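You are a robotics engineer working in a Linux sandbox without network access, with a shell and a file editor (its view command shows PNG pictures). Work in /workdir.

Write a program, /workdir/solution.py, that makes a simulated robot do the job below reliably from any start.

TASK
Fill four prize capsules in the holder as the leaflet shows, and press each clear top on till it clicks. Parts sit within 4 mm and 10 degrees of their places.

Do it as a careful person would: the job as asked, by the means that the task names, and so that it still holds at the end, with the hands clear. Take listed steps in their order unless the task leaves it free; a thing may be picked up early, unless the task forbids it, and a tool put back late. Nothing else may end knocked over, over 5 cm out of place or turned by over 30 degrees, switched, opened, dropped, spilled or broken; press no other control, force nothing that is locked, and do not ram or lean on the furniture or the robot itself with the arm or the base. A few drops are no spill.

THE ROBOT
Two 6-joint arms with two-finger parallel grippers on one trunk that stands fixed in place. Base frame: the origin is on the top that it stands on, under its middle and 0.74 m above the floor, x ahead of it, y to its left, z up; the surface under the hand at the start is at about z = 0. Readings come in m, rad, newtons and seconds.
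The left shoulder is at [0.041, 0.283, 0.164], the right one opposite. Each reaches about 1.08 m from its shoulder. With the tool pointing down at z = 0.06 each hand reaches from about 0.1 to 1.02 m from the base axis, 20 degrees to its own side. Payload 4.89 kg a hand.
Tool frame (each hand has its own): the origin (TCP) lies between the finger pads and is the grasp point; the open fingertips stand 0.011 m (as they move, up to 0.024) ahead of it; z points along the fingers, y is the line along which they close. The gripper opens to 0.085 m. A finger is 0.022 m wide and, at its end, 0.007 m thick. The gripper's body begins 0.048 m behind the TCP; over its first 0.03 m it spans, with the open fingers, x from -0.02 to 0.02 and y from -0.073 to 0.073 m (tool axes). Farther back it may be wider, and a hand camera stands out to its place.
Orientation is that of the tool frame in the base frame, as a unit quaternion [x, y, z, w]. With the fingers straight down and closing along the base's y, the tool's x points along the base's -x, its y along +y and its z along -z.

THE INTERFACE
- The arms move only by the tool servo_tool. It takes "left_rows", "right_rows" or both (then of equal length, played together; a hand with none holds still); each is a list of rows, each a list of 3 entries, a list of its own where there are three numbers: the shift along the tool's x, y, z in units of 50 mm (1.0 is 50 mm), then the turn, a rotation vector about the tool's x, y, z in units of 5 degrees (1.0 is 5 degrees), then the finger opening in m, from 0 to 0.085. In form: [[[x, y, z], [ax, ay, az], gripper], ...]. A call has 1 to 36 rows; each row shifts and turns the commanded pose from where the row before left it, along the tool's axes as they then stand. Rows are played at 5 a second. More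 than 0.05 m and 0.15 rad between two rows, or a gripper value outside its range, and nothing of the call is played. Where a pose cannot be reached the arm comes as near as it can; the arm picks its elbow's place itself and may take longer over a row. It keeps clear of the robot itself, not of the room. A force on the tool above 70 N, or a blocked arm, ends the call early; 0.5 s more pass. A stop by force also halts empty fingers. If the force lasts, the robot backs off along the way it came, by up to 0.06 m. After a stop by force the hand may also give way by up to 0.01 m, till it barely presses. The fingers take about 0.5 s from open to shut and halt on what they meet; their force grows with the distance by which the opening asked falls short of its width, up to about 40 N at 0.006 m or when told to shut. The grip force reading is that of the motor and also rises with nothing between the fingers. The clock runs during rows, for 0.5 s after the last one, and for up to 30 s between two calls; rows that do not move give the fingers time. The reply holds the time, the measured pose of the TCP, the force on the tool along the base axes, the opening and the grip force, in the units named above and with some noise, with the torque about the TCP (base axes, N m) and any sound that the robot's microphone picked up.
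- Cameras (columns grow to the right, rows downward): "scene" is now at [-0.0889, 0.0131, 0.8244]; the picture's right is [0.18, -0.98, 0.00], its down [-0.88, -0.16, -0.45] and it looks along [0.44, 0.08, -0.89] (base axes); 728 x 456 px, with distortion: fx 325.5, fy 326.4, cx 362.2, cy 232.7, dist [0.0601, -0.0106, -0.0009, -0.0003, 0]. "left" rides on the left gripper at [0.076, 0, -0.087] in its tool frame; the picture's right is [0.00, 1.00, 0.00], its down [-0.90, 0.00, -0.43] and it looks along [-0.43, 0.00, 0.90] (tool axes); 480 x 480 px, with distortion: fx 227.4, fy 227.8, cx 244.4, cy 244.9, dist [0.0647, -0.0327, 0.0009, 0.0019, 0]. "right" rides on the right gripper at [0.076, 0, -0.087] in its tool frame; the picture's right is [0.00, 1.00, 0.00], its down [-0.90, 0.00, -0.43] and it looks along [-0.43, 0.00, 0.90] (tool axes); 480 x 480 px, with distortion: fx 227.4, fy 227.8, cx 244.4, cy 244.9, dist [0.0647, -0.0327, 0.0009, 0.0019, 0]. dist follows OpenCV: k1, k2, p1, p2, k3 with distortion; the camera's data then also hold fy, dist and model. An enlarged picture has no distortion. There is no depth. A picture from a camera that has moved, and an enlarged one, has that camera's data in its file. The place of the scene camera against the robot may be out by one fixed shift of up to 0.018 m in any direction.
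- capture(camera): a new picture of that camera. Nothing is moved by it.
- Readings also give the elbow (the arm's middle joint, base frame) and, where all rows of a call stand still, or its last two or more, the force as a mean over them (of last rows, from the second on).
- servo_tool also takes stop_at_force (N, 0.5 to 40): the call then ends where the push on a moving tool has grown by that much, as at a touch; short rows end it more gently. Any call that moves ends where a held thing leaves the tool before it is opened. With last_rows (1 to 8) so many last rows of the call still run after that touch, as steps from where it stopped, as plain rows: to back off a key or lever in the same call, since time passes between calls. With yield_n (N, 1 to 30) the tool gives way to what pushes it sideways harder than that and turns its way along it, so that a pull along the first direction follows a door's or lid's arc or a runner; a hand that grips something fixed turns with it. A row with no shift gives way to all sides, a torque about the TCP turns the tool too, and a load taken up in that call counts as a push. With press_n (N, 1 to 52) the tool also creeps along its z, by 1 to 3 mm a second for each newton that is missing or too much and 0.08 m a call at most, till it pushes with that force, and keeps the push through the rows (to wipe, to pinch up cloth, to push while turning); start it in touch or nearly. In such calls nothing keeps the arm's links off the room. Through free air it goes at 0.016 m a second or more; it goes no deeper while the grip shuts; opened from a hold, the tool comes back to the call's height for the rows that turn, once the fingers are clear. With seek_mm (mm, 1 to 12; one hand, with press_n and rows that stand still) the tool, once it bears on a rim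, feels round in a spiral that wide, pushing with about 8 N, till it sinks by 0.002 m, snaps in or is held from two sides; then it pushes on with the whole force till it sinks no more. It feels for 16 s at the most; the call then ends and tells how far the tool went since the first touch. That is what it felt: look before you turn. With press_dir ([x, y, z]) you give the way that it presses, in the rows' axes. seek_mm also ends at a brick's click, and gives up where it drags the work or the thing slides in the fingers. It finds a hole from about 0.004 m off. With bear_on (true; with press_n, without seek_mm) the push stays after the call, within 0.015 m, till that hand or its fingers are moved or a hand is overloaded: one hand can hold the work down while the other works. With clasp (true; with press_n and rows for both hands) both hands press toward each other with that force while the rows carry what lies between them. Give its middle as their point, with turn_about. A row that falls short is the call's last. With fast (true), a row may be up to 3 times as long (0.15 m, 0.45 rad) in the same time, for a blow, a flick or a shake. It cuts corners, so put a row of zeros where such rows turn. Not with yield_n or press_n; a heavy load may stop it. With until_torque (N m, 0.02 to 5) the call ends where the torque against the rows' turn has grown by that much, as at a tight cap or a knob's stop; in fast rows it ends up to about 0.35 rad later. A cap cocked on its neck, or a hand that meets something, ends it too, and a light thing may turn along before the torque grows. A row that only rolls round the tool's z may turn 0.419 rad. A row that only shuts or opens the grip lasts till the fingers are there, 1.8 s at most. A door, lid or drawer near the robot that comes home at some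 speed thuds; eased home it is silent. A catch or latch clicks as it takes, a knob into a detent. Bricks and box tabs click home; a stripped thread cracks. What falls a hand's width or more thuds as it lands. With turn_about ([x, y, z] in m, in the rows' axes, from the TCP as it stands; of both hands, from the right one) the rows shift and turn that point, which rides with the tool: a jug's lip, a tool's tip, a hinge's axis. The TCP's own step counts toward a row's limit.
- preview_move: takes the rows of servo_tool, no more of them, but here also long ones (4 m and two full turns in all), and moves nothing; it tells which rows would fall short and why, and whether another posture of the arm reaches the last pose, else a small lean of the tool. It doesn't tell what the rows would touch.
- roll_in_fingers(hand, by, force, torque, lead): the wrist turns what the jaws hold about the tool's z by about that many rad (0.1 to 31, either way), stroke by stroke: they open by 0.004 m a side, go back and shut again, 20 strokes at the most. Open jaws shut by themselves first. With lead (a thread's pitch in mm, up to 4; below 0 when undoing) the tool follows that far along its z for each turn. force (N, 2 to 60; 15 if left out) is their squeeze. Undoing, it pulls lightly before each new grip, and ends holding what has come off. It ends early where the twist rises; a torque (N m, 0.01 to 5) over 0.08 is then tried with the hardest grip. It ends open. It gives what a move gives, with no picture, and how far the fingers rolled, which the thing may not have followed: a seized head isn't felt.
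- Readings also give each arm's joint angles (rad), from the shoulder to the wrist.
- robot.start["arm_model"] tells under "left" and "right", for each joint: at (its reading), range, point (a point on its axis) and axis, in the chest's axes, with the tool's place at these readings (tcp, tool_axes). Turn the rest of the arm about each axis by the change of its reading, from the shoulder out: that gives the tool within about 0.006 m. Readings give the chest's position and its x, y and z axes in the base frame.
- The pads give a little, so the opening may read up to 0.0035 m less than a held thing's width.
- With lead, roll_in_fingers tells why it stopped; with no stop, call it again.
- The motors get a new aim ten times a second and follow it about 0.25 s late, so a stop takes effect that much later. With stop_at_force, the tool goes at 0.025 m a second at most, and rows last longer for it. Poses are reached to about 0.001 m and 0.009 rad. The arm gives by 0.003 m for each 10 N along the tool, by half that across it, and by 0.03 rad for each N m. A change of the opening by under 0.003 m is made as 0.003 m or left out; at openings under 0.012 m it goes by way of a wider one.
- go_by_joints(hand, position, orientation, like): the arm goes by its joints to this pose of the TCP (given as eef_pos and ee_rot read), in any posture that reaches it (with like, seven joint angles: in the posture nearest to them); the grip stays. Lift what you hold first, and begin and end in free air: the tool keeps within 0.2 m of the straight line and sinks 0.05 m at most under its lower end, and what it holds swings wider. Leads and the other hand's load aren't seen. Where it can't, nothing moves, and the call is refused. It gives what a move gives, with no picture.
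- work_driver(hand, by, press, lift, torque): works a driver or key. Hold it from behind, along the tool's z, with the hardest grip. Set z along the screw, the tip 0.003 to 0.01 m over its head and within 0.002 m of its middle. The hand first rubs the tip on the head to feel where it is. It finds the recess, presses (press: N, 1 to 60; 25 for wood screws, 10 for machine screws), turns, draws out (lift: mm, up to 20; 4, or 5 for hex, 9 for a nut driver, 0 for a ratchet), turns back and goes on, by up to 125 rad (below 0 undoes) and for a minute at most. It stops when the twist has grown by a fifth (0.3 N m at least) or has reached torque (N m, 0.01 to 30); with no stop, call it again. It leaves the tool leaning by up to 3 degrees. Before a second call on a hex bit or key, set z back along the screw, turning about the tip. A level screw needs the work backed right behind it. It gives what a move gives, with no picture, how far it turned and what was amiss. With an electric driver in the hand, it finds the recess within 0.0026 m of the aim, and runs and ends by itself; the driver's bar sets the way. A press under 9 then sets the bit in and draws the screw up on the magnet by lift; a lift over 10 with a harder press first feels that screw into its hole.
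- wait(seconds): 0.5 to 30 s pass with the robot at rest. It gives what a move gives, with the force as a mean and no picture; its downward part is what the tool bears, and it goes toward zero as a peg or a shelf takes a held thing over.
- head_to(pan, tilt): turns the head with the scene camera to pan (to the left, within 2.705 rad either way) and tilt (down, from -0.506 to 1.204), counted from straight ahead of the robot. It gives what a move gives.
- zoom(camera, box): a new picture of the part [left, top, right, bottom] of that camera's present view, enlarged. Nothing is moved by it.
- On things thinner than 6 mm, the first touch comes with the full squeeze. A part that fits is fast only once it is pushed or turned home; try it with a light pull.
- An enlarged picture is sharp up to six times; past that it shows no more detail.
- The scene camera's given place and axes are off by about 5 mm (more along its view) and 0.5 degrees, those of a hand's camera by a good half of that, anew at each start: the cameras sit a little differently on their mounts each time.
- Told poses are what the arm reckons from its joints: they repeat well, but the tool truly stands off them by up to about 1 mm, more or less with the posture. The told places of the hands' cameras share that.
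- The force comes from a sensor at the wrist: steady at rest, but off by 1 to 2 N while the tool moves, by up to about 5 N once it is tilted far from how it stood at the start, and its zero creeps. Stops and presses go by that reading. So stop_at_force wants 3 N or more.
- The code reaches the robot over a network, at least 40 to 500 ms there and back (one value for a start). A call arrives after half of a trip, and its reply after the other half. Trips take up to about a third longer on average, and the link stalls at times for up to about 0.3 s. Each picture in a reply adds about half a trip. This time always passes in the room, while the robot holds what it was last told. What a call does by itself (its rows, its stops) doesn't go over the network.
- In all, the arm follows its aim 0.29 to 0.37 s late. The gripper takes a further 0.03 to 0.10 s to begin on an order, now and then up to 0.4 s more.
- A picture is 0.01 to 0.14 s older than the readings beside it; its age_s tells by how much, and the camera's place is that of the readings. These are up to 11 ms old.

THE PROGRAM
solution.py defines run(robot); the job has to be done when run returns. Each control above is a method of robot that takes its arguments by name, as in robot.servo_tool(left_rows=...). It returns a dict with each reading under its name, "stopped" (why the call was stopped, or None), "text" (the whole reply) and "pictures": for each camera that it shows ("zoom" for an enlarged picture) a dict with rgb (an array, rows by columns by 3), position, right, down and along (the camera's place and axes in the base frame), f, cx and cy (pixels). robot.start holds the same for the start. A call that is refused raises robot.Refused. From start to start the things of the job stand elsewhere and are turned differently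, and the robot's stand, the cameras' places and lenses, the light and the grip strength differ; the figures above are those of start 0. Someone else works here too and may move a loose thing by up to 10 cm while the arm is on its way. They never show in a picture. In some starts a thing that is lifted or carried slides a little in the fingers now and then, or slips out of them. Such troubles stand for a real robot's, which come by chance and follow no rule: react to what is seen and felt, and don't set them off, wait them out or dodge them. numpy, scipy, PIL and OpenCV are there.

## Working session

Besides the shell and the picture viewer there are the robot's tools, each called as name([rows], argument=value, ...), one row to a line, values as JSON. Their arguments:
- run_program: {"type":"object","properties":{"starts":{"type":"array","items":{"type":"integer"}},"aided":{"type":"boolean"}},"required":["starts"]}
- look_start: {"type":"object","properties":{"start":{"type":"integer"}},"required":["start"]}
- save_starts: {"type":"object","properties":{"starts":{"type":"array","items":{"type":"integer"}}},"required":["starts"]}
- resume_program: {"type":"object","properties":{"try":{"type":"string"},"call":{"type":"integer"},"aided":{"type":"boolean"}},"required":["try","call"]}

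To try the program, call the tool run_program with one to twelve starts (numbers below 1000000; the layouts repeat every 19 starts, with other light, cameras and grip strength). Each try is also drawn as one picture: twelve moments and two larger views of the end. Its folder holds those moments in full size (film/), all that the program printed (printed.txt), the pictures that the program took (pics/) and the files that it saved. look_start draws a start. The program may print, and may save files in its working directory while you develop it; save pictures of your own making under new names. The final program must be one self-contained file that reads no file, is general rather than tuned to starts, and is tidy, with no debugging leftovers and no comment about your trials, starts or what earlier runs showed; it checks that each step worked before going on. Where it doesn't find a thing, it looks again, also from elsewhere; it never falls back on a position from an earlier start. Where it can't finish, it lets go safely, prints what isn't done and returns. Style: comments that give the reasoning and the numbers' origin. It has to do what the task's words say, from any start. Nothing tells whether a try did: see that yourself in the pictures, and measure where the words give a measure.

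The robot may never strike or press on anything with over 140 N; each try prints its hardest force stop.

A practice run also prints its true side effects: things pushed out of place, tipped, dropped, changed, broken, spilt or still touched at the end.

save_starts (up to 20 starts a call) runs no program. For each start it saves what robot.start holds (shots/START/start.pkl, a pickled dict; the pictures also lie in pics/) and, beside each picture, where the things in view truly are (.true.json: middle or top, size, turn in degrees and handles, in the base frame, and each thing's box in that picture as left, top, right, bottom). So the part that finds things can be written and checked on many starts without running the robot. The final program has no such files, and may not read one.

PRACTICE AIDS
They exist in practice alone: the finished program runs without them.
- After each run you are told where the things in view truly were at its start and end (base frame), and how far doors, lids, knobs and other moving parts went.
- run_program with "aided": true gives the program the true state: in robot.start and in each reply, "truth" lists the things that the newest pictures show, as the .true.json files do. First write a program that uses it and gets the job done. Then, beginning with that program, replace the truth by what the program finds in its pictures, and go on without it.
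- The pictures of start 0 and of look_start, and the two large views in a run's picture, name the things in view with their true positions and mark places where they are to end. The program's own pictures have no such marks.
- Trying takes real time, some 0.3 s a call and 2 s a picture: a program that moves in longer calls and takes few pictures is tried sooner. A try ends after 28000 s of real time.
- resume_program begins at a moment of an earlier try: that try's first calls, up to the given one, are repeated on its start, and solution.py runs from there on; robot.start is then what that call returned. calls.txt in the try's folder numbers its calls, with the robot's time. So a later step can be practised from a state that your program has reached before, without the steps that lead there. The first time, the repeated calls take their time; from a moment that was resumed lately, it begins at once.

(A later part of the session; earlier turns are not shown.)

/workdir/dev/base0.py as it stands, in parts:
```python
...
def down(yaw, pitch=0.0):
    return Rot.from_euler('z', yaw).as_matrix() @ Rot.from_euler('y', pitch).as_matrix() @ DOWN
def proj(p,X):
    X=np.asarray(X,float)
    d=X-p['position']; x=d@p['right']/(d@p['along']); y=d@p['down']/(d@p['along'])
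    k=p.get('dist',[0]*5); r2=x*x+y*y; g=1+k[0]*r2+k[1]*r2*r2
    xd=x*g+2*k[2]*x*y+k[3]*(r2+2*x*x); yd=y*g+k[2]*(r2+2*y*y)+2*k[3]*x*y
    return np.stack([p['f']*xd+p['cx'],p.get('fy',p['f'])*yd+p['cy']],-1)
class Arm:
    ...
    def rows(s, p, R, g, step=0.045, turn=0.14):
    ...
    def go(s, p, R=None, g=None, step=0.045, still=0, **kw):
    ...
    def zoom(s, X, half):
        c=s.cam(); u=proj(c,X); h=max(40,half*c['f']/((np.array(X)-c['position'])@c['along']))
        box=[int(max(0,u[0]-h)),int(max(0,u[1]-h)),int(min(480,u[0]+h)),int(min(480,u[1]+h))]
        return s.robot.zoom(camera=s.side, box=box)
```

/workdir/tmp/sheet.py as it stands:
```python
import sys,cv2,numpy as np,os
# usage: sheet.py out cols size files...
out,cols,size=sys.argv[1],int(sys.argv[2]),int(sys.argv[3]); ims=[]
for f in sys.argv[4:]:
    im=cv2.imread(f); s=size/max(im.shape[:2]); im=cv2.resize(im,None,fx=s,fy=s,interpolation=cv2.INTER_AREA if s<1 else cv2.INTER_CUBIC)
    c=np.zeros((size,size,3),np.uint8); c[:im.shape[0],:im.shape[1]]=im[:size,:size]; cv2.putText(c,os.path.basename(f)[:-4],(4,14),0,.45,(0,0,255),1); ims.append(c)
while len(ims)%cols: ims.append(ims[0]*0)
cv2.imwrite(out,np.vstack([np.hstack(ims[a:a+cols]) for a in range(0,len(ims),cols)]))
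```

View /workdir/tmp/a.png

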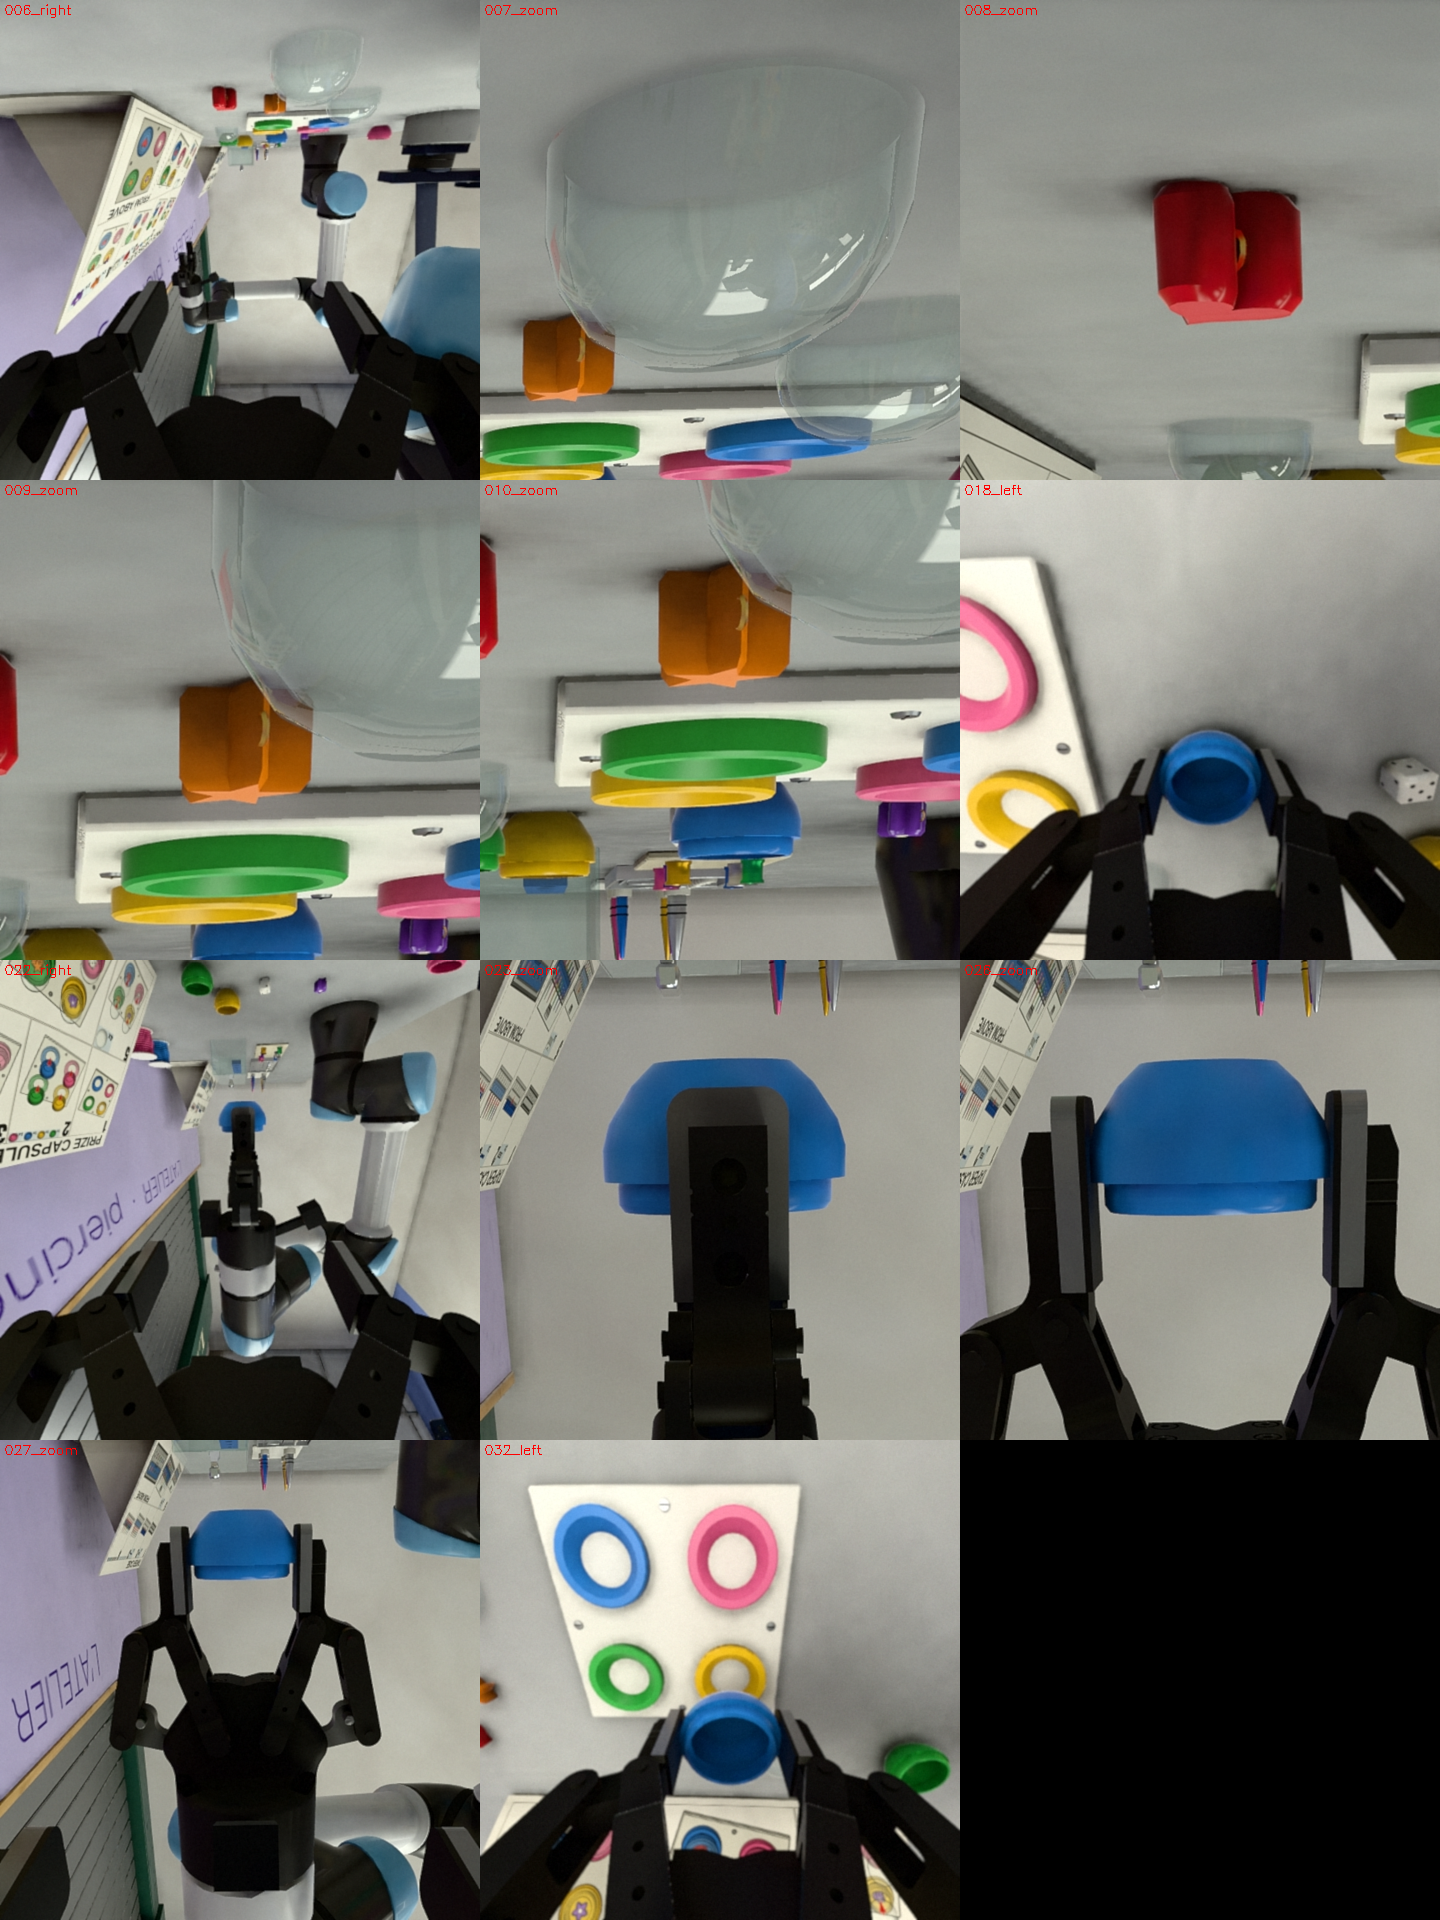

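```bash
cd /workdir; cat dev/base0.py > solution.py; cat >> solution.py <<'EOF'
def prev(A, poses):
    p,R=A.p.copy(),A.R.copy(); rows=[]
    for q,Q in poses:
        q=np.array(q)
        rows.append([list(R.T@(q-p)/0.05), list(np.degrees(Rot.from_matrix(R.T@Q).as_rotvec())/5), A.g]); p,R=q,Q
    t=time.time()
    r=A.robot.preview_move(**{A.side+'_rows':rows})
    print(poses[-1][0], round(time.time()-t,2), {k:v for k,v in r.items() if k not in('truth','text')})
    return r
def run(robot):
    L=Arm(robot,'left'); R=Arm(robot,'right')
    R.go([0.35,-0.35,0.32],down(0))
    L.go([0.3,0.2,0.32],down(0))
    r=prev(L,[([0.3,0.2,0.1],down(0)),([0.3,0.2,0.025],down(0))]); print(r['text'])
    r=prev(L,[([0.3,0.2,0.1],down(0)),([0.159,0.264,0.1],down(0)),([0.159,0.264,0.025],down(0))]); print(r['text'])
    prev(L,[([0.3,0.2,0.1],down(0)),([0.159,0.264,0.1],down(2)),([0.159,0.264,0.025],down(2))])
    prev(L,[([0.3,0.2,0.1],down(0)),([0.014,0.16,0.1],down(0)),([0.014,0.16,0.025],down(0))])
    prev(L,[([0.3,0.2,0.1],down(0)),([0.1,0.0,0.1],down(0)),([0.1,0.0,0.025],down(0))])
    prev(L,[([0.3,0.2,0.1],down(0)),([0.2,0.0,0.1],down(2.0)),([0.1,0.0,0.025],down(2.0))])
    prev(L,[([0.3,0.2,0.1],down(0)),([0.2,0.0,0.1],down(-2.0)),([0.1,0.0,0.025],down(-3.0))])
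    L.go([0.25,0.1,0.3],down(0)); robot.capture(camera='left')
    L.go([0.25,0.1,0.3],down(-2.7),still=2); robot.capture(camera='left')
    L.go([0.22,0.05,0.15],down(-2.9),still=2); robot.capture(camera='left')
    L.go([0.22,0.05,0.3],down(-2.9,-0.6),still=2); robot.capture(camera='left')
    L.go([0.12,0.15,0.3],down(-1.7),still=2); robot.capture(camera='left')
    L.go([0.12,0.15,0.15],down(-1.7),still=2); robot.capture(camera='left')
    print(L.r['text'])
EOF
```

```text
(no output)
```

run_program(starts=[0])

```text
start 0: the program ran to its end; ended at 21 s after 21 calls; force stops 0; side effects: none; picture: runs/005_start0/film.png
truly, at the start (base frame, m): capsule cup middle [0.014, 0.16, 0.014], turned 38.0 degrees; dice prize middle [0.258, 0.254, 0.009], turned 103.0 degrees; capsule cup middle [0.251, 0.148, 0.014], turned -159.0 degrees; heart prize middle [0.346, -0.197, 0.008], turned 144.0 degrees; capsule cup middle [0.326, 0.294, 0.014], turned -175.0 degrees; flower prize middle [0.159, 0.264, 0.008], turned 149.0 degrees; capsule cup middle [0.368, 0.214, 0.014], turned -165.0 degrees; star prize middle [0.296, -0.173, 0.008], turned 168.0 degrees; capsule top middle [0.363, 0.094, 0.014], turned 176.0 degrees; capsule top middle [0.149, -0.266, 0.014], turned -32.0 degrees; capsule top middle [0.216, -0.165, 0.014], turned 127.0 degrees; capsule top middle [0.285, -0.274, 0.014], turned 176.0 degrees; leaflet middle [0.525, 0.01, 0.133], turned -91.0 degrees; twine reel middle [0.57, -0.48, 0.03], turned -100.0 degrees; twine reel middle [0.57, 0.48, 0.03], turned 180.0 degrees
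truly, at the end (base frame, m): capsule cup middle [0.014, 0.16, 0.014], turned 38.0 degrees; dice prize middle [0.258, 0.254, 0.009], turned 103.0 degrees; capsule cup middle [0.251, 0.148, 0.014], turned -159.0 degrees; heart prize middle [0.346, -0.197, 0.008], turned 144.0 degrees; capsule cup middle [0.326, 0.294, 0.014], turned -175.0 degrees; flower prize middle [0.159, 0.264, 0.008], turned 149.0 degrees; capsule cup middle [0.368, 0.214, 0.014], turned -165.0 degrees; star prize middle [0.296, -0.173, 0.008], turned 168.0 degrees; capsule top middle [0.363, 0.094, 0.014], turned 176.0 degrees; capsule top middle [0.149, -0.266, 0.014], turned -32.0 degrees; capsule top middle [0.216, -0.165, 0.014], turned 127.0 degrees; capsule top middle [0.285, -0.274, 0.014], turned 176.0 degrees; twine reel middle [0.57, -0.48, 0.03], turned -100.0 degrees; leaflet middle [0.525, 0.01, 0.133], turned -91.0 degrees
sture reaches the last pose from here; it does with the tool turned by [0.105, -0.244, 0.0] rad about the base axes)", 'pictures': {}}
[0.014, 0.16, 0.025] 0.1 {'stopped': None, 'every row is in reach': '', 'pictures': {}}
[0.1, 0.0, 0.025] 0.13 {'stopped': None, 'left hand would fall short': "row 3 (row 3: the arm would meet the robot's body; short by 0.035 m and 0.0 rad; no clear posture reaches the last pose from here; it does with the tool turned by [-0.192, 0.192, 0.0] rad about the base axes)", 'pictures': {}}
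[0.1, 0.0, 0.025] 0.12 {'stopped': None, 'left hand would fall short': 'row 3 (row 3: joint 6 at its end (1 is at the shoulder); short by 0.043 m and 0.017 rad; no clear posture reaches the last pose from here)', 'pictures': {}}
[0.1, 0.0, 0.025] 0.11 {'stopped': None, 'every row is in reach': '', 'pictures': {}}
left go [0.25 0.1  0.3 ] -> [0.2506 0.1001 0.2996] rot err [-0.004 -0.002  0.   ] F [0.2, -0.4, 0.5] gap 0.0851 0.0 None t 5.9
left go [0.25 0.1  0.3 ] -> [0.2507 0.1    0.2998] rot err [ 0.002   0.0004 -0.0042] F [0.2, -0.3, 0.7] gap 0.0851 0.1 None t 11.9
left go [0.22 0.05 0.15] -> [0.2201 0.0501 0.15  ] rot err [ 0.0025 -0.0037 -0.0029] F [0.3, -0.7, 0.6] gap 0.0851 0.0 None t 13.9
left go [0.22 0.05 0.3 ] -> [0.2198 0.0503 0.2997] rot err [-0.0029  0.005  -0.0049] F [-0.4, -0.8, 0.6] gap 0.0851 0.0 None t 16.1
left go [0.12 0.15 0.3 ] -> [0.1197 0.1506 0.2994] rot err [-0.0045 -0.004  -0.0004] F [0.5, -0.5, 0.6] gap 0.0851 0.1 None t 19.3
left go [0.12 0.15 0.15] -> [0.1195 0.1506 0.1497] rot err [-0.0002 -0.0028 -0.0004] F [-0.1, -0.4, 0.6] gap 0.0851 0.0 None t 21.2
time_s: 21.2
left_eef_pos: [0.1195, 0.1506, 0.1497]
left_ee_rot: [0.751, 0.66, -0.001, 0.001]
left_force: [-0.1, -0.4, 0.6]
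left_mean force: [0.22, -0.93, -0.24]
left_moment: [0.06, 0.0, 0.0]
left_finger_gap: 0.0851
left_grip_force: 0.0
left_joint angles: [0.845, -0.569, 0.0, 2.478, 1.909, 1.569, -0.855]
left_elbow: [-0.0969, 0.5871, 0.5221]
right_eef_pos: [0.3504, -0.3495, 0.3201]
right_ee_rot: [0.001, 1.0, 0.0, 0.0]
right_force: [0.2, 0.1, -0.3]
right_mean force: [0.29, -0.03, -0.14]
right_moment: [0.0, 0.02, -0.01]
right_finger_gap: 0.0851
right_grip_force: 0.1
right_joint angles: [-0.227, -0.553, 0.0, 2.032, 1.477, 1.571, -0.227]
right_elbow: [-0.1562, -0.363, 0.526]
left joints allow a turn about the tool's z of: [2.094, -3.84]
chest position: [0.0002, 0.0001, 0.1641]
chest axes: [[1.0, 0.0, 0.0], [0.0, 1.0, 0.0], [0.0, 0.0, 1.0]]
head pan, tilt: [0.182, 1.107]
```

```bash
cd /workdir; head -7 runs/005_start0/printed.txt | cut -c1-600; python3 tmp/sheet.py tmp/a.png 3 560 $(ls runs/005_start0/pics/*.png | grep -v 000_)
```

```text
right go [ 0.35 -0.35  0.32] -> [ 0.3502 -0.3495  0.32  ] rot err [-0.004 -0.004  0.002] F [0.2, 0.0, -0.3] gap 0.0851 0.1 None t 1.7
left go [0.3  0.2  0.32] -> [0.3005 0.2005 0.3194] rot err [0. 0. 0.] F [0.3, -0.6, 0.2] gap 0.0851 0.0 None t 4.2
[0.3, 0.2, 0.025] 0.09 {'stopped': None, 'every row is in reach': '', 'pictures': {}}
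every row is in reach
[0.159, 0.264, 0.025] 0.12 {'stopped': None, 'left hand would fall short': "row 2, 3 (row 2: the arm would meet the robot's body; short by 0.04 m and 0.0 rad; no clear posture reaches the last pose from here; it does with the tool turned by [0.192, -0.192, 0.0] rad about the base axes)", 'pictures': {}}
left hand would fall short: row 2, 3 (row 2: the arm would meet the robot's body; short by 0.04 m and 0.0 rad; no clear posture reaches the last pose from here; it does with the tool turned by [0.192, -0.192, 0.0] rad about the base axes)
[0.159, 0.264, 0.025] 0.14 {'stopped': None, 'left hand would fall short': "row 2, 3 (row 2: the arm would meet the robot's body; short by 0.03 m and 0.367 rad; no clear posture reaches the last pose from here; it does with the tool turned by [0.105, -0.244, 0.0] rad about the base axes)", 'pictures': {}}
```

View /workdir/tmp/a.png

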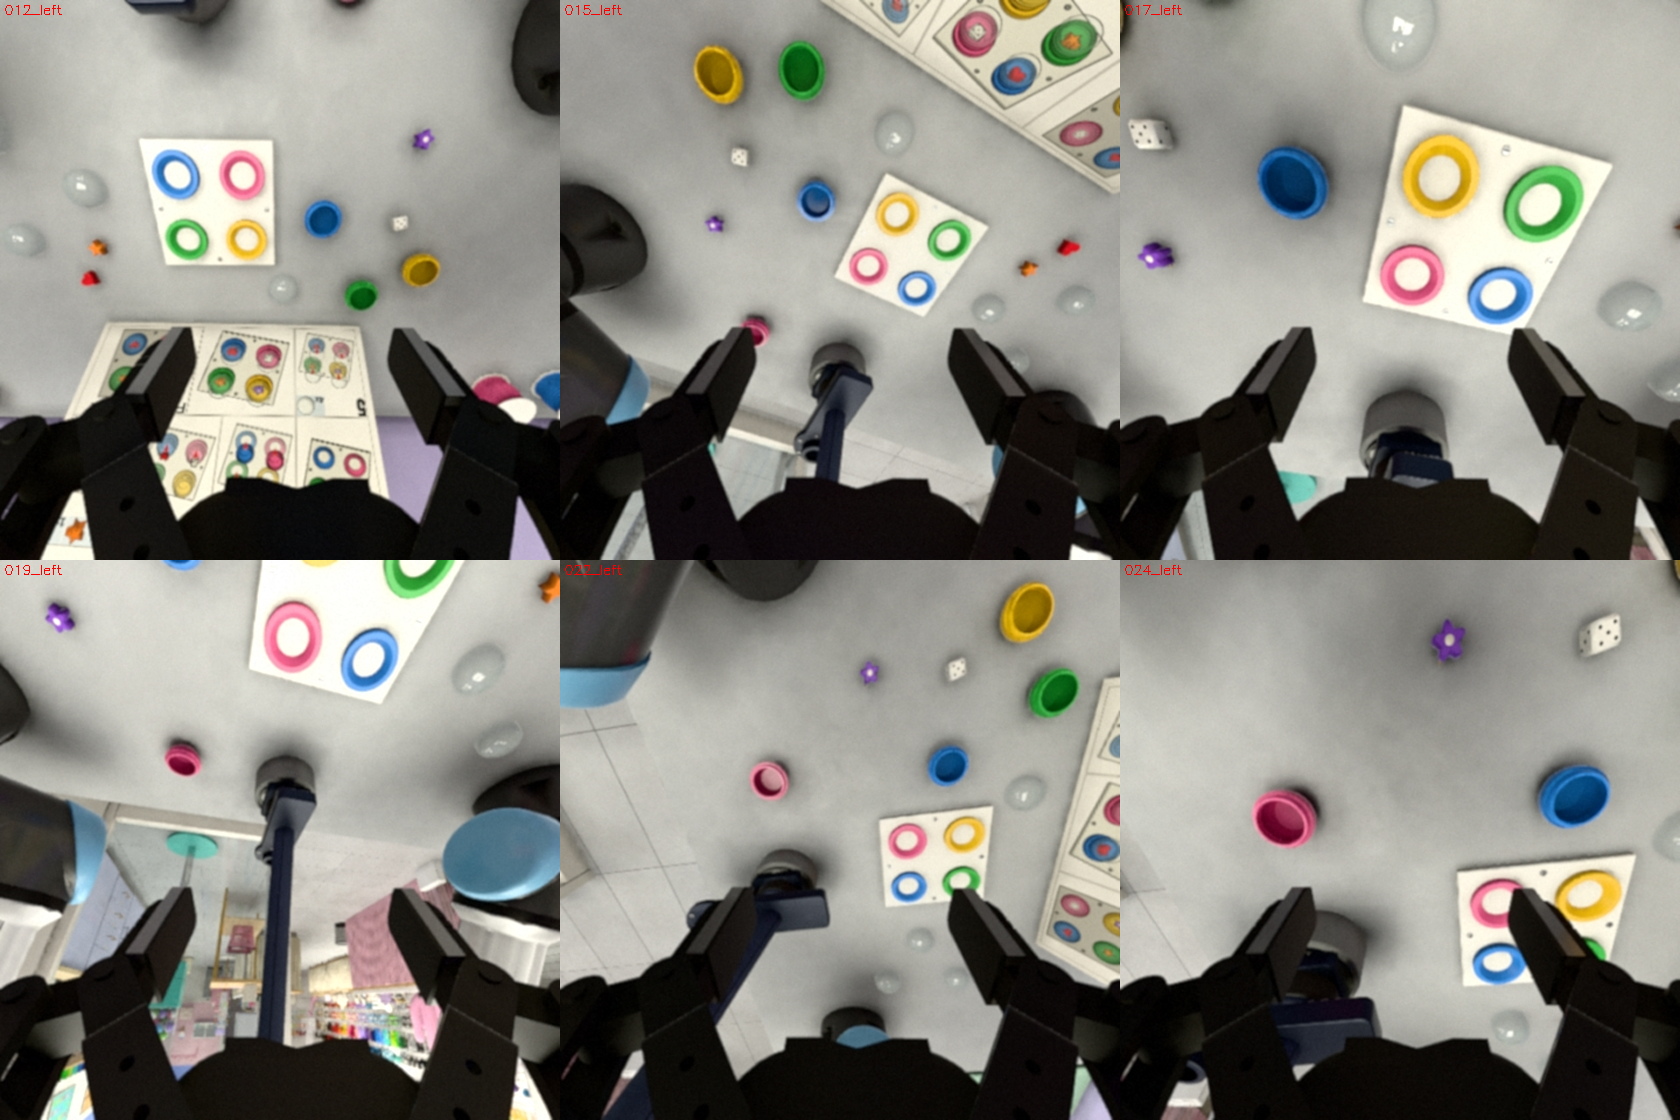

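```bash
cd /workdir; python3 -c "
import pickle,numpy as np
for i in range(19):
    s=pickle.load(open(f'shots/{i}/start.pkl','rb')); m=s['arm_model']
    print(i,s['chest position'],m['left']['point'][0],m['right']['point'][0],s['pictures']['left']['dist'],s['pictures']['right']['cx'],s['left_joint angles'])
" | head -19
cat dev/base0.py > solution.py; cat >> solution.py <<'EOF'
def prev(A, poses):
    p,R=A.p.copy(),A.R.copy(); rows=[]
    for q,Q in poses:
        q=np.array(q)
        rows.append([list(R.T@(q-p)/0.05), list(np.degrees(Rot.from_matrix(R.T@Q).as_rotvec())/5), A.g]); p,R=q,Q
    r=A.robot.preview_move(**{A.side+'_rows':rows})
    return r['text']
def run(robot):
    L=Arm(robot,'left'); R=Arm(robot,'right')
    R.go([0.35,-0.30,0.3],down(0))
    Rs=down(np.pi/2-0.3,-1.15)
    R.go([0.33,-0.33,0.3],down(np.pi/2-0.3))
    L.go([0.3,0.2,0.32],down(0))
    L.go([0.33,0.05,0.15],down(-0.3))
    R.go([0.26,-0.18,0.22],Rs,still=2)
    out=[]
    R.zoom([0.33,0.05,0.22],0.12); out.append(L.r)
    L.go([0.33,0.05,0.15],down(-0.3+np.pi/2),still=2)
    for g in (0.085,0.065,0.035,0.0):
        L.go(L.p,g=g,still=4); R.zoom([0.33,0.05,0.19],0.09); out.append(L.r)
    L.go([0.3,0.1,0.2],down(0),g=0.065)
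    R.go([0.33,-0.33,0.3],down(np.pi/2-0.3))
    R.go([0.35,-0.45,0.3],down(0))
    rng=np.random.default_rng(0); data=[]
    for k in range(1500):
        if k%2:
            a=rng.uniform(-2.0,0.6); d=rng.uniform(0.11,0.24); p=np.array([0.06+d*np.cos(a),0.42+d*np.sin(a),0.025]); 
        else:
            a=rng.uniform(-1.2,1.9); d=rng.uniform(0.08,0.17); p=np.array([d*np.cos(a),d*np.sin(a),0.025])
        tilt=rng.uniform(0,0.7)*(k%3>0); lean=a+rng.uniform(-1,1); yaw=rng.uniform(-2.9,1.5)
        if k%4<2: yaw=(lean+np.pi*rng.integers(2)+2.9)%(2*np.pi)-2.9
        Q=Rot.from_rotvec(tilt*np.array([-np.sin(lean),np.cos(lean),0])).as_matrix()@down(yaw)
        hub=p+np.array([np.cos(a),np.sin(a),0])*0.12+[0,0,0.05]
        poses=[(np.array([0.3,0.1,0.15]),down(yaw/2)),(np.array([0.28,0.12,0.12]),Q),(hub,Q),(p+[0,0,0.0],Q)]
        data.append((poses,prev(L,poses)))
    pickle.dump((out,data),open('probe.pkl','wb'))
EOF
```

```text
0 [0.0002, 0.0001, 0.1641] [0.06, 0.42, 0.0] [0.06, -0.42, 0.0] [ 0.0647 -0.0327  0.0009  0.0019  0.    ] 244.4 [0.14, -0.03, 0.0, 1.66, 1.632, 1.571, 0.138]
1 [0.0001, -0.0001, 0.1639] [0.06, 0.42, 0.0] [0.06, -0.42, 0.0] [ 0.0647 -0.0327  0.0009  0.0019  0.    ] 244.4 [0.347, 0.195, 0.0, 1.482, 1.676, 1.571, 0.347]
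2 [0.0, 0.0001, 0.164] [0.06, 0.42, 0.0] [0.06, -0.42, 0.0] [ 0.0647 -0.0327  0.0009  0.0019  0.    ] 244.4 [0.082, -0.066, 0.0, 1.836, 1.77, 1.571, 0.084]
3 [0.0001, -0.0001, 0.164] [0.06, 0.42, 0.0] [0.06, -0.42, 0.0] [ 0.0647 -0.0327  0.0009  0.0019  0.    ] 244.4 [0.129, -0.021, 0.0, 1.796, 1.777, 1.569, 0.131]
4 [0.0001, -0.0001, 0.1642] [0.06, 0.42, 0.0] [0.06, -0.42, 0.0] [ 0.0647 -0.0327  0.0009  0.0019  0.    ] 244.4 [-0.265, 0.087, 0.0, 1.564, 1.649, 1.571, -0.265]
5 [0.0001, 0.0002, 0.1641] [0.06, 0.42, 0.0] [0.06, -0.42, 0.0] [ 0.0647 -0.0327  0.0009  0.0019  0.    ] 244.4 [-0.058, 0.11, 0.0, 1.508, 1.618, 1.571, -0.058]
6 [-0.0, 0.0, 0.164] [0.06, 0.42, 0.0] [0.06, -0.42, 0.0] [ 0.0647 -0.0327  0.0009  0.0019  0.    ] 244.4 [0.202, 0.04, 0.0, 1.66, 1.702, 1.571, 0.201]
7 [0.0, -0.0001, 0.164] [0.06, 0.42, 0.0] [0.06, -0.42, 0.0] [ 0.0647 -0.0327  0.0009  0.0019  0.    ] 244.4 [0.351, 0.213, 0.0, 1.564, 1.777, 1.571, 0.349]
8 [0.0, 0.0, 0.1641] [0.06, 0.42, 0.0] [0.06, -0.42, 0.0] [ 0.0647 -0.0327  0.0009  0.0019  0.    ] 244.4 [0.559, 0.197, 0.0, 1.496, 1.693, 1.571, 0.559]
9 [0.0, -0.0, 0.164] [0.06, 0.42, 0.0] [0.06, -0.42, 0.0] [ 0.0647 -0.0327  0.0009  0.0019  0.    ] 244.4 [0.316, 0.155, 0.0, 1.47, 1.623, 1.571, 0.314]
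10 [-0.0, 0.0001, 0.1638] [0.06, 0.42, 0.0] [0.06, -0.42, 0.0] [ 0.0647 -0.0327  0.0009  0.0019  0.    ] 244.4 [0.524, 0.394, 0.0, 1.164, 1.559, 1.571, 0.524]
11 [0.0, 0.0002, 0.1639] [0.06, 0.42, 0.0] [0.06, -0.42, 0.0] [ 0.0647 -0.0327  0.0009  0.0019  0.    ] 244.4 [-0.185, 0.099, 0.0, 1.597, 1.696, 1.571, -0.187]
12 [-0.0001, 0.0001, 0.1641] [0.06, 0.42, 0.0] [0.06, -0.42, 0.0] [ 0.0647 -0.0327  0.0009  0.0019  0.    ] 244.4 [0.419, 0.272, 0.0, 1.351, 1.621, 1.571, 0.419]
13 [0.0, 0.0001, 0.1641] [0.06, 0.42, 0.0] [0.06, -0.42, 0.0] [ 0.0647 -0.0327  0.0009  0.0019  0.    ] 244.4 [0.024, -0.134, 0.0, 1.827, 1.693, 1.571, 0.024]
14 [0.0, 0.0, 0.1639] [0.06, 0.42, 0.0] [0.06, -0.42, 0.0] [ 0.0647 -0.0327  0.0009  0.0019  0.    ] 244.4 [0.033, 0.204, 0.0, 1.609, 1.815, 1.571, 0.033]
15 [0.0001, 0.0001, 0.164] [0.06, 0.42, 0.0] [0.06, -0.42, 0.0] [ 0.0647 -0.0327  0.0009  0.0019  0.    ] 244.4 [0.304, 0.171, 0.0, 1.651, 1.824, 1.569, 0.304]
16 [0.0002, -0.0, 0.1641] [0.06, 0.42, 0.0] [0.06, -0.42, 0.0] [ 0.0647 -0.0327  0.0009  0.0019  0.    ] 244.4 [0.3, 0.138, 0.0, 1.443, 1.583, 1.571, 0.302]
17 [-0.0002, 0.0001, 0.1639] [0.06, 0.42, 0.0] [0.06, -0.42, 0.0] [ 0.0647 -0.0327  0.0009  0.0019  0.    ] 244.4 [-0.517, -0.096, 0.0, 1.826, 1.73, 1.571, -0.517]
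18 [-0.0001, -0.0, 0.164] [0.06, 0.42, 0.0] [0.06, -0.42, 0.0] [ 0.0647 -0.0327  0.0009  0.0019  0.    ] 244.4 [-0.066, -0.021, 0.0, 1.607, 1.588, 1.571, -0.065]
```

run_program(starts=[0], aided=true)

```text
start 0: the program ran to its end; ended at 106 s after 1518 calls; force stops 0; side effects: none; picture: runs/006_start0/film.png
truly, at the start (base frame, m): capsule cup middle [0.014, 0.16, 0.014], turned 38.0 degrees; dice prize middle [0.258, 0.254, 0.009], turned 103.0 degrees; capsule cup middle [0.251, 0.148, 0.014], turned -159.0 degrees; heart prize middle [0.346, -0.197, 0.008], turned 144.0 degrees; capsule cup middle [0.326, 0.294, 0.014], turned -175.0 degrees; flower prize middle [0.159, 0.264, 0.008], turned 149.0 degrees; capsule cup middle [0.368, 0.214, 0.014], turned -165.0 degrees; star prize middle [0.296, -0.173, 0.008], turned 168.0 degrees; capsule top middle [0.363, 0.094, 0.014], turned 176.0 degrees; capsule top middle [0.149, -0.266, 0.014], turned -32.0 degrees; capsule top middle [0.216, -0.165, 0.014], turned 127.0 degrees; capsule top middle [0.285, -0.274, 0.014], turned 176.0 degrees; leaflet middle [0.525, 0.01, 0.133], turned -91.0 degrees; twine reel middle [0.57, -0.48, 0.03], turned -100.0 degrees; twine reel middle [0.57, 0.48, 0.03], turned 180.0 degrees
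truly, at the end (base frame, m): capsule cup middle [0.014, 0.16, 0.014], turned 38.0 degrees; dice prize middle [0.258, 0.254, 0.009], turned 103.0 degrees; capsule cup middle [0.251, 0.148, 0.014], turned -159.0 degrees; heart prize middle [0.346, -0.197, 0.008], turned 144.0 degrees; capsule cup middle [0.326, 0.294, 0.014], turned -175.0 degrees; flower prize middle [0.159, 0.264, 0.008], turned 149.0 degrees; capsule cup middle [0.368, 0.214, 0.014], turned -165.0 degrees; star prize middle [0.296, -0.173, 0.008], turned 168.0 degrees; capsule top middle [0.363, 0.094, 0.014], turned 176.0 degrees; capsule top middle [0.149, -0.266, 0.014], turned -32.0 degrees; capsule top middle [0.216, -0.165, 0.014], turned 127.0 degrees; capsule top middle [0.285, -0.274, 0.014], turned 176.0 degrees; leaflet middle [0.525, 0.01, 0.133], turned -91.0 degrees; twine reel middle [0.57, -0.48, 0.03], turned -100.0 degrees
right go [ 0.35 -0.3   0.3 ] -> [ 0.3501 -0.2995  0.2998] rot err [-0.004 -0.004  0.002] F [0.0, -0.2, 0.1] gap 0.0851 0.1 None t 1.5
right go [ 0.33 -0.33  0.3 ] -> [ 0.33   -0.3301  0.3   ] rot err [ 0.0008 -0.0044 -0.0018] F [0.0, 0.4, 0.1] gap 0.0851 0.0 None t 4.2
left go [0.3  0.2  0.32] -> [0.2994 0.2004 0.3195] rot err [ 0.    -0.002  0.   ] F [0.4, -0.6, 0.6] gap 0.0851 0.1 None t 6.0
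left go [0.33 0.05 0.15] -> [0.3301 0.0498 0.1497] rot err [-0.0056  0.0029 -0.0009] F [-0.1, 0.1, 0.7] gap 0.0851 0.0 None t 7.9
right go [ 0.26 -0.18  0.22] -> [ 0.2857 -0.234   0.2491] rot err [ 0.0018  0.4181 -0.0035] F [0.6, -1.1, 0.2] gap 0.0851 0.1 None t 9.8
left go [0.33 0.05 0.15] -> [0.3302 0.0501 0.1504] rot err [-0.004  0.002  0.001] F [-0.2, -0.6, 0.2] gap 0.0851 0.0 None t 13.3
left go [0.33 0.05 0.15] -> [0.3302 0.0501 0.1504] rot err [-0.004  0.002  0.001] F [-0.2, -0.5, 0.2] gap 0.0851 0.0 None t 15.0
left go [0.33 0.05 0.15] -> [0.3302 0.0501 0.1503] rot err [-0.004  0.002  0.001] F [0.0, -0.4, 0.2] gap 0.0653 0.0 None t 17.0
left go [0.33 0.05 0.15] -> [0.3301 0.0501 0.1503] rot err [ 0.004 -0.002  0.001] F [-0.1, -0.3, 0.2] gap 0.0353 0.0 None t 18.9
left go [0.33 0.05 0.15] -> [0.3301 0.0501 0.1503] rot err [ 0.004 -0.002  0.001] F [-0.3, -0.3, 0.2] gap 0.0 28.6 None t 20.9
left go [0.3 0.1 0.2] -> [0.3002 0.1005 0.1998] rot err [ 0.002 -0.002  0.   ] F [0.6, 0.0, 0.0] gap 0.0653 0.0 None t 23.7
right go [ 0.33 -0.33  0.3 ] -> [ 0.3683 -0.3436  0.3714] rot err [2.100e-03 4.144e-01 1.000e-04] F [-0.6, 1.0, -0.2] gap 0.0851 0.0 None t 26.1
right go [ 0.35 -0.45  0.3 ] -> [ 0.3907 -0.455   0.4156] rot err [0.399  0.1209 0.    ] F [-0.7, 0.8, -0.3] gap 0.0851 0.1 None t 28.8
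```

```bash
cd /workdir; ls runs/006_start0 runs/006_start0/pics | head -40; cat > tmp/grip.py <<'EOF'
import sys; sys.path.insert(0,'dev')
from base0 import *
import json,glob
def load(f):
    p=json.load(open(f[:-4]+'.json')); p={k:(np.array(v) if isinstance(v,list) else v) for k,v in p.items()}; p['rgb']=cv2.imread(f)[...,::-1].copy(); return p
out,data=pickle.load(open(glob.glob('runs/006_start0/**/probe.pkl',recursive=True)[0],'rb'))
fs=sorted(glob.glob('runs/006_start0/pics/*zoom.png')); ims=[]
for k,(f,r) in enumerate(zip(fs,out)):
    p=load(f); P=np.array(r['left_eef_pos']); R=Rot.from_quat(r['left_ee_rot']).as_matrix()
    u,v=np.meshgrid(np.arange(-100,120,.5)*1e-3,np.arange(-170,40,.5)*1e-3)
    X=P+u[...,None]*R[:,0 if k==0 else 1]+v[...,None]*R[:,2]
    m=proj(p,X).astype(np.float32); im=cv2.remap(p['rgb'][...,::-1].copy(),m[...,0],m[...,1],cv2.INTER_CUBIC)
    im=(255*(im/255.)**.5).astype(np.uint8)
    for a in range(-100,120,20): cv2.line(im,((a+100)*2,0),((a+100)*2,420),(0,0,255) if a else (255,0,0),1)
    for a in range(-160,40,20): cv2.line(im,(0,(a+170)*2),(440,(a+170)*2),(0,0,255) if a else (255,0,0),1)
    ims.append(im)
cv2.imwrite('tmp/a.png',np.vstack([np.hstack(ims[:3]),np.hstack(ims[3:]+[ims[0]*0])]))
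EOF
python3 tmp/grip.py
```

```text
runs/006_start0:
calls.txt
film
film.png
pics
printed.txt
probe.pkl
solution.py

runs/006_start0/pics:
000_left.json
000_left.png
000_right.json
000_right.png
000_scene.json
000_scene.png
007_zoom.json
007_zoom.png
011_zoom.json
011_zoom.png
013_zoom.json
013_zoom.png
016_zoom.json
016_zoom.png
018_zoom.json
018_zoom.png
```

View /workdir/tmp/a.png

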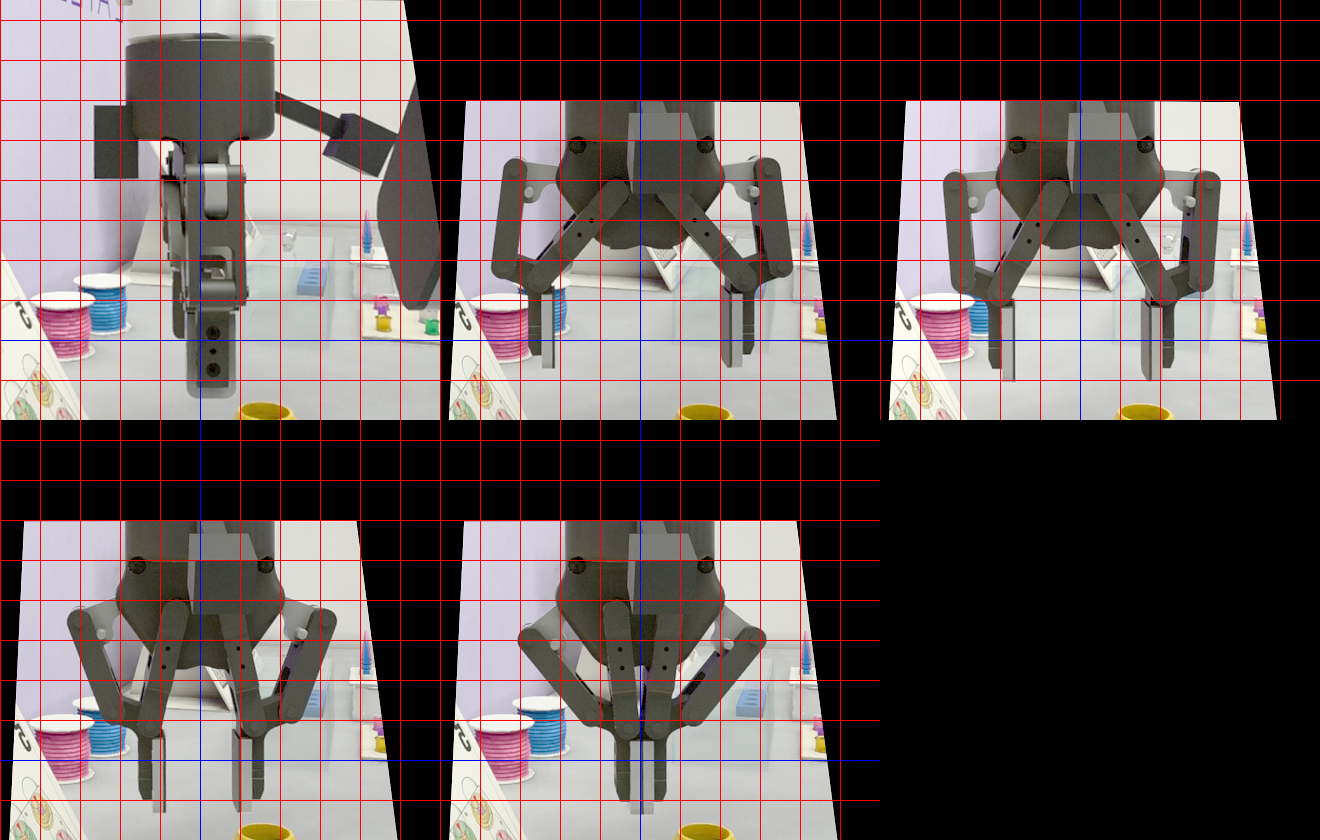

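```bash
cd /workdir; cat > dev/tools.py <<'EOF'
import json,glob,pickle,cv2,numpy as np
def load(f):
    p=json.load(open(f[:-4]+'.json')); p={k:(np.array(v) if isinstance(v,list) else v) for k,v in p.items()}; p['rgb']=cv2.imread(f)[...,::-1].copy(); return p
def grid(ims,cols):
    h=max(i.shape[0] for i in ims); w=max(i.shape[1] for i in ims); out=[]
    for i in ims:
        c=np.zeros((h,w,3),np.uint8); c[:i.shape[0],:i.shape[1]]=i if i.ndim==3 else i[...,None]; out.append(c)
    while len(out)%cols: out.append(out[0]*0)
    return np.vstack([np.hstack(out[a:a+cols]) for a in range(0,len(out),cols)])
EOF
cat > tmp/mast.py <<'EOF'
import sys; sys.path.insert(0,'dev')
from base0 import *; from tools import *
fs=['runs/005_start0/pics/019_left.png','runs/005_start0/pics/022_left.png','runs/004_start0/pics/006_right.png','shots/6/pics/000_scene.png']
ims=[]
for f in fs:
    p=load(f); c=proj(p,[0,0,0.1]); S=3; o=np.clip(c-90,0,None).astype(int)
    im=cv2.resize(p['rgb'][o[1]:o[1]+180,o[0]:o[0]+180,::-1],None,fx=S,fy=S,interpolation=cv2.INTER_CUBIC); im=(255*(im/255.)**.6).astype(np.uint8)
    def line(X): cv2.polylines(im,[((proj(p,X)-o+.5)*S).astype(np.int32)],False,(0,0,255),1)
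    t=np.linspace(0,6.283,40)
    for z in (0,0.04): line(np.c_[.042*np.cos(t),.042*np.sin(t),t*0+z])
    for z in (0.1,0.125): line([[.07,.025,z],[.07,-.025,z],[-.1,-.025,z],[-.1,.025,z],[.07,.025,z]])
    line([[0,0,.12],[-.12,0,.75]])
    ims.append(im)
cv2.imwrite('tmp/a.png',grid(ims,2))
EOF
python3 tmp/mast.py
```

```text
(no output)
```

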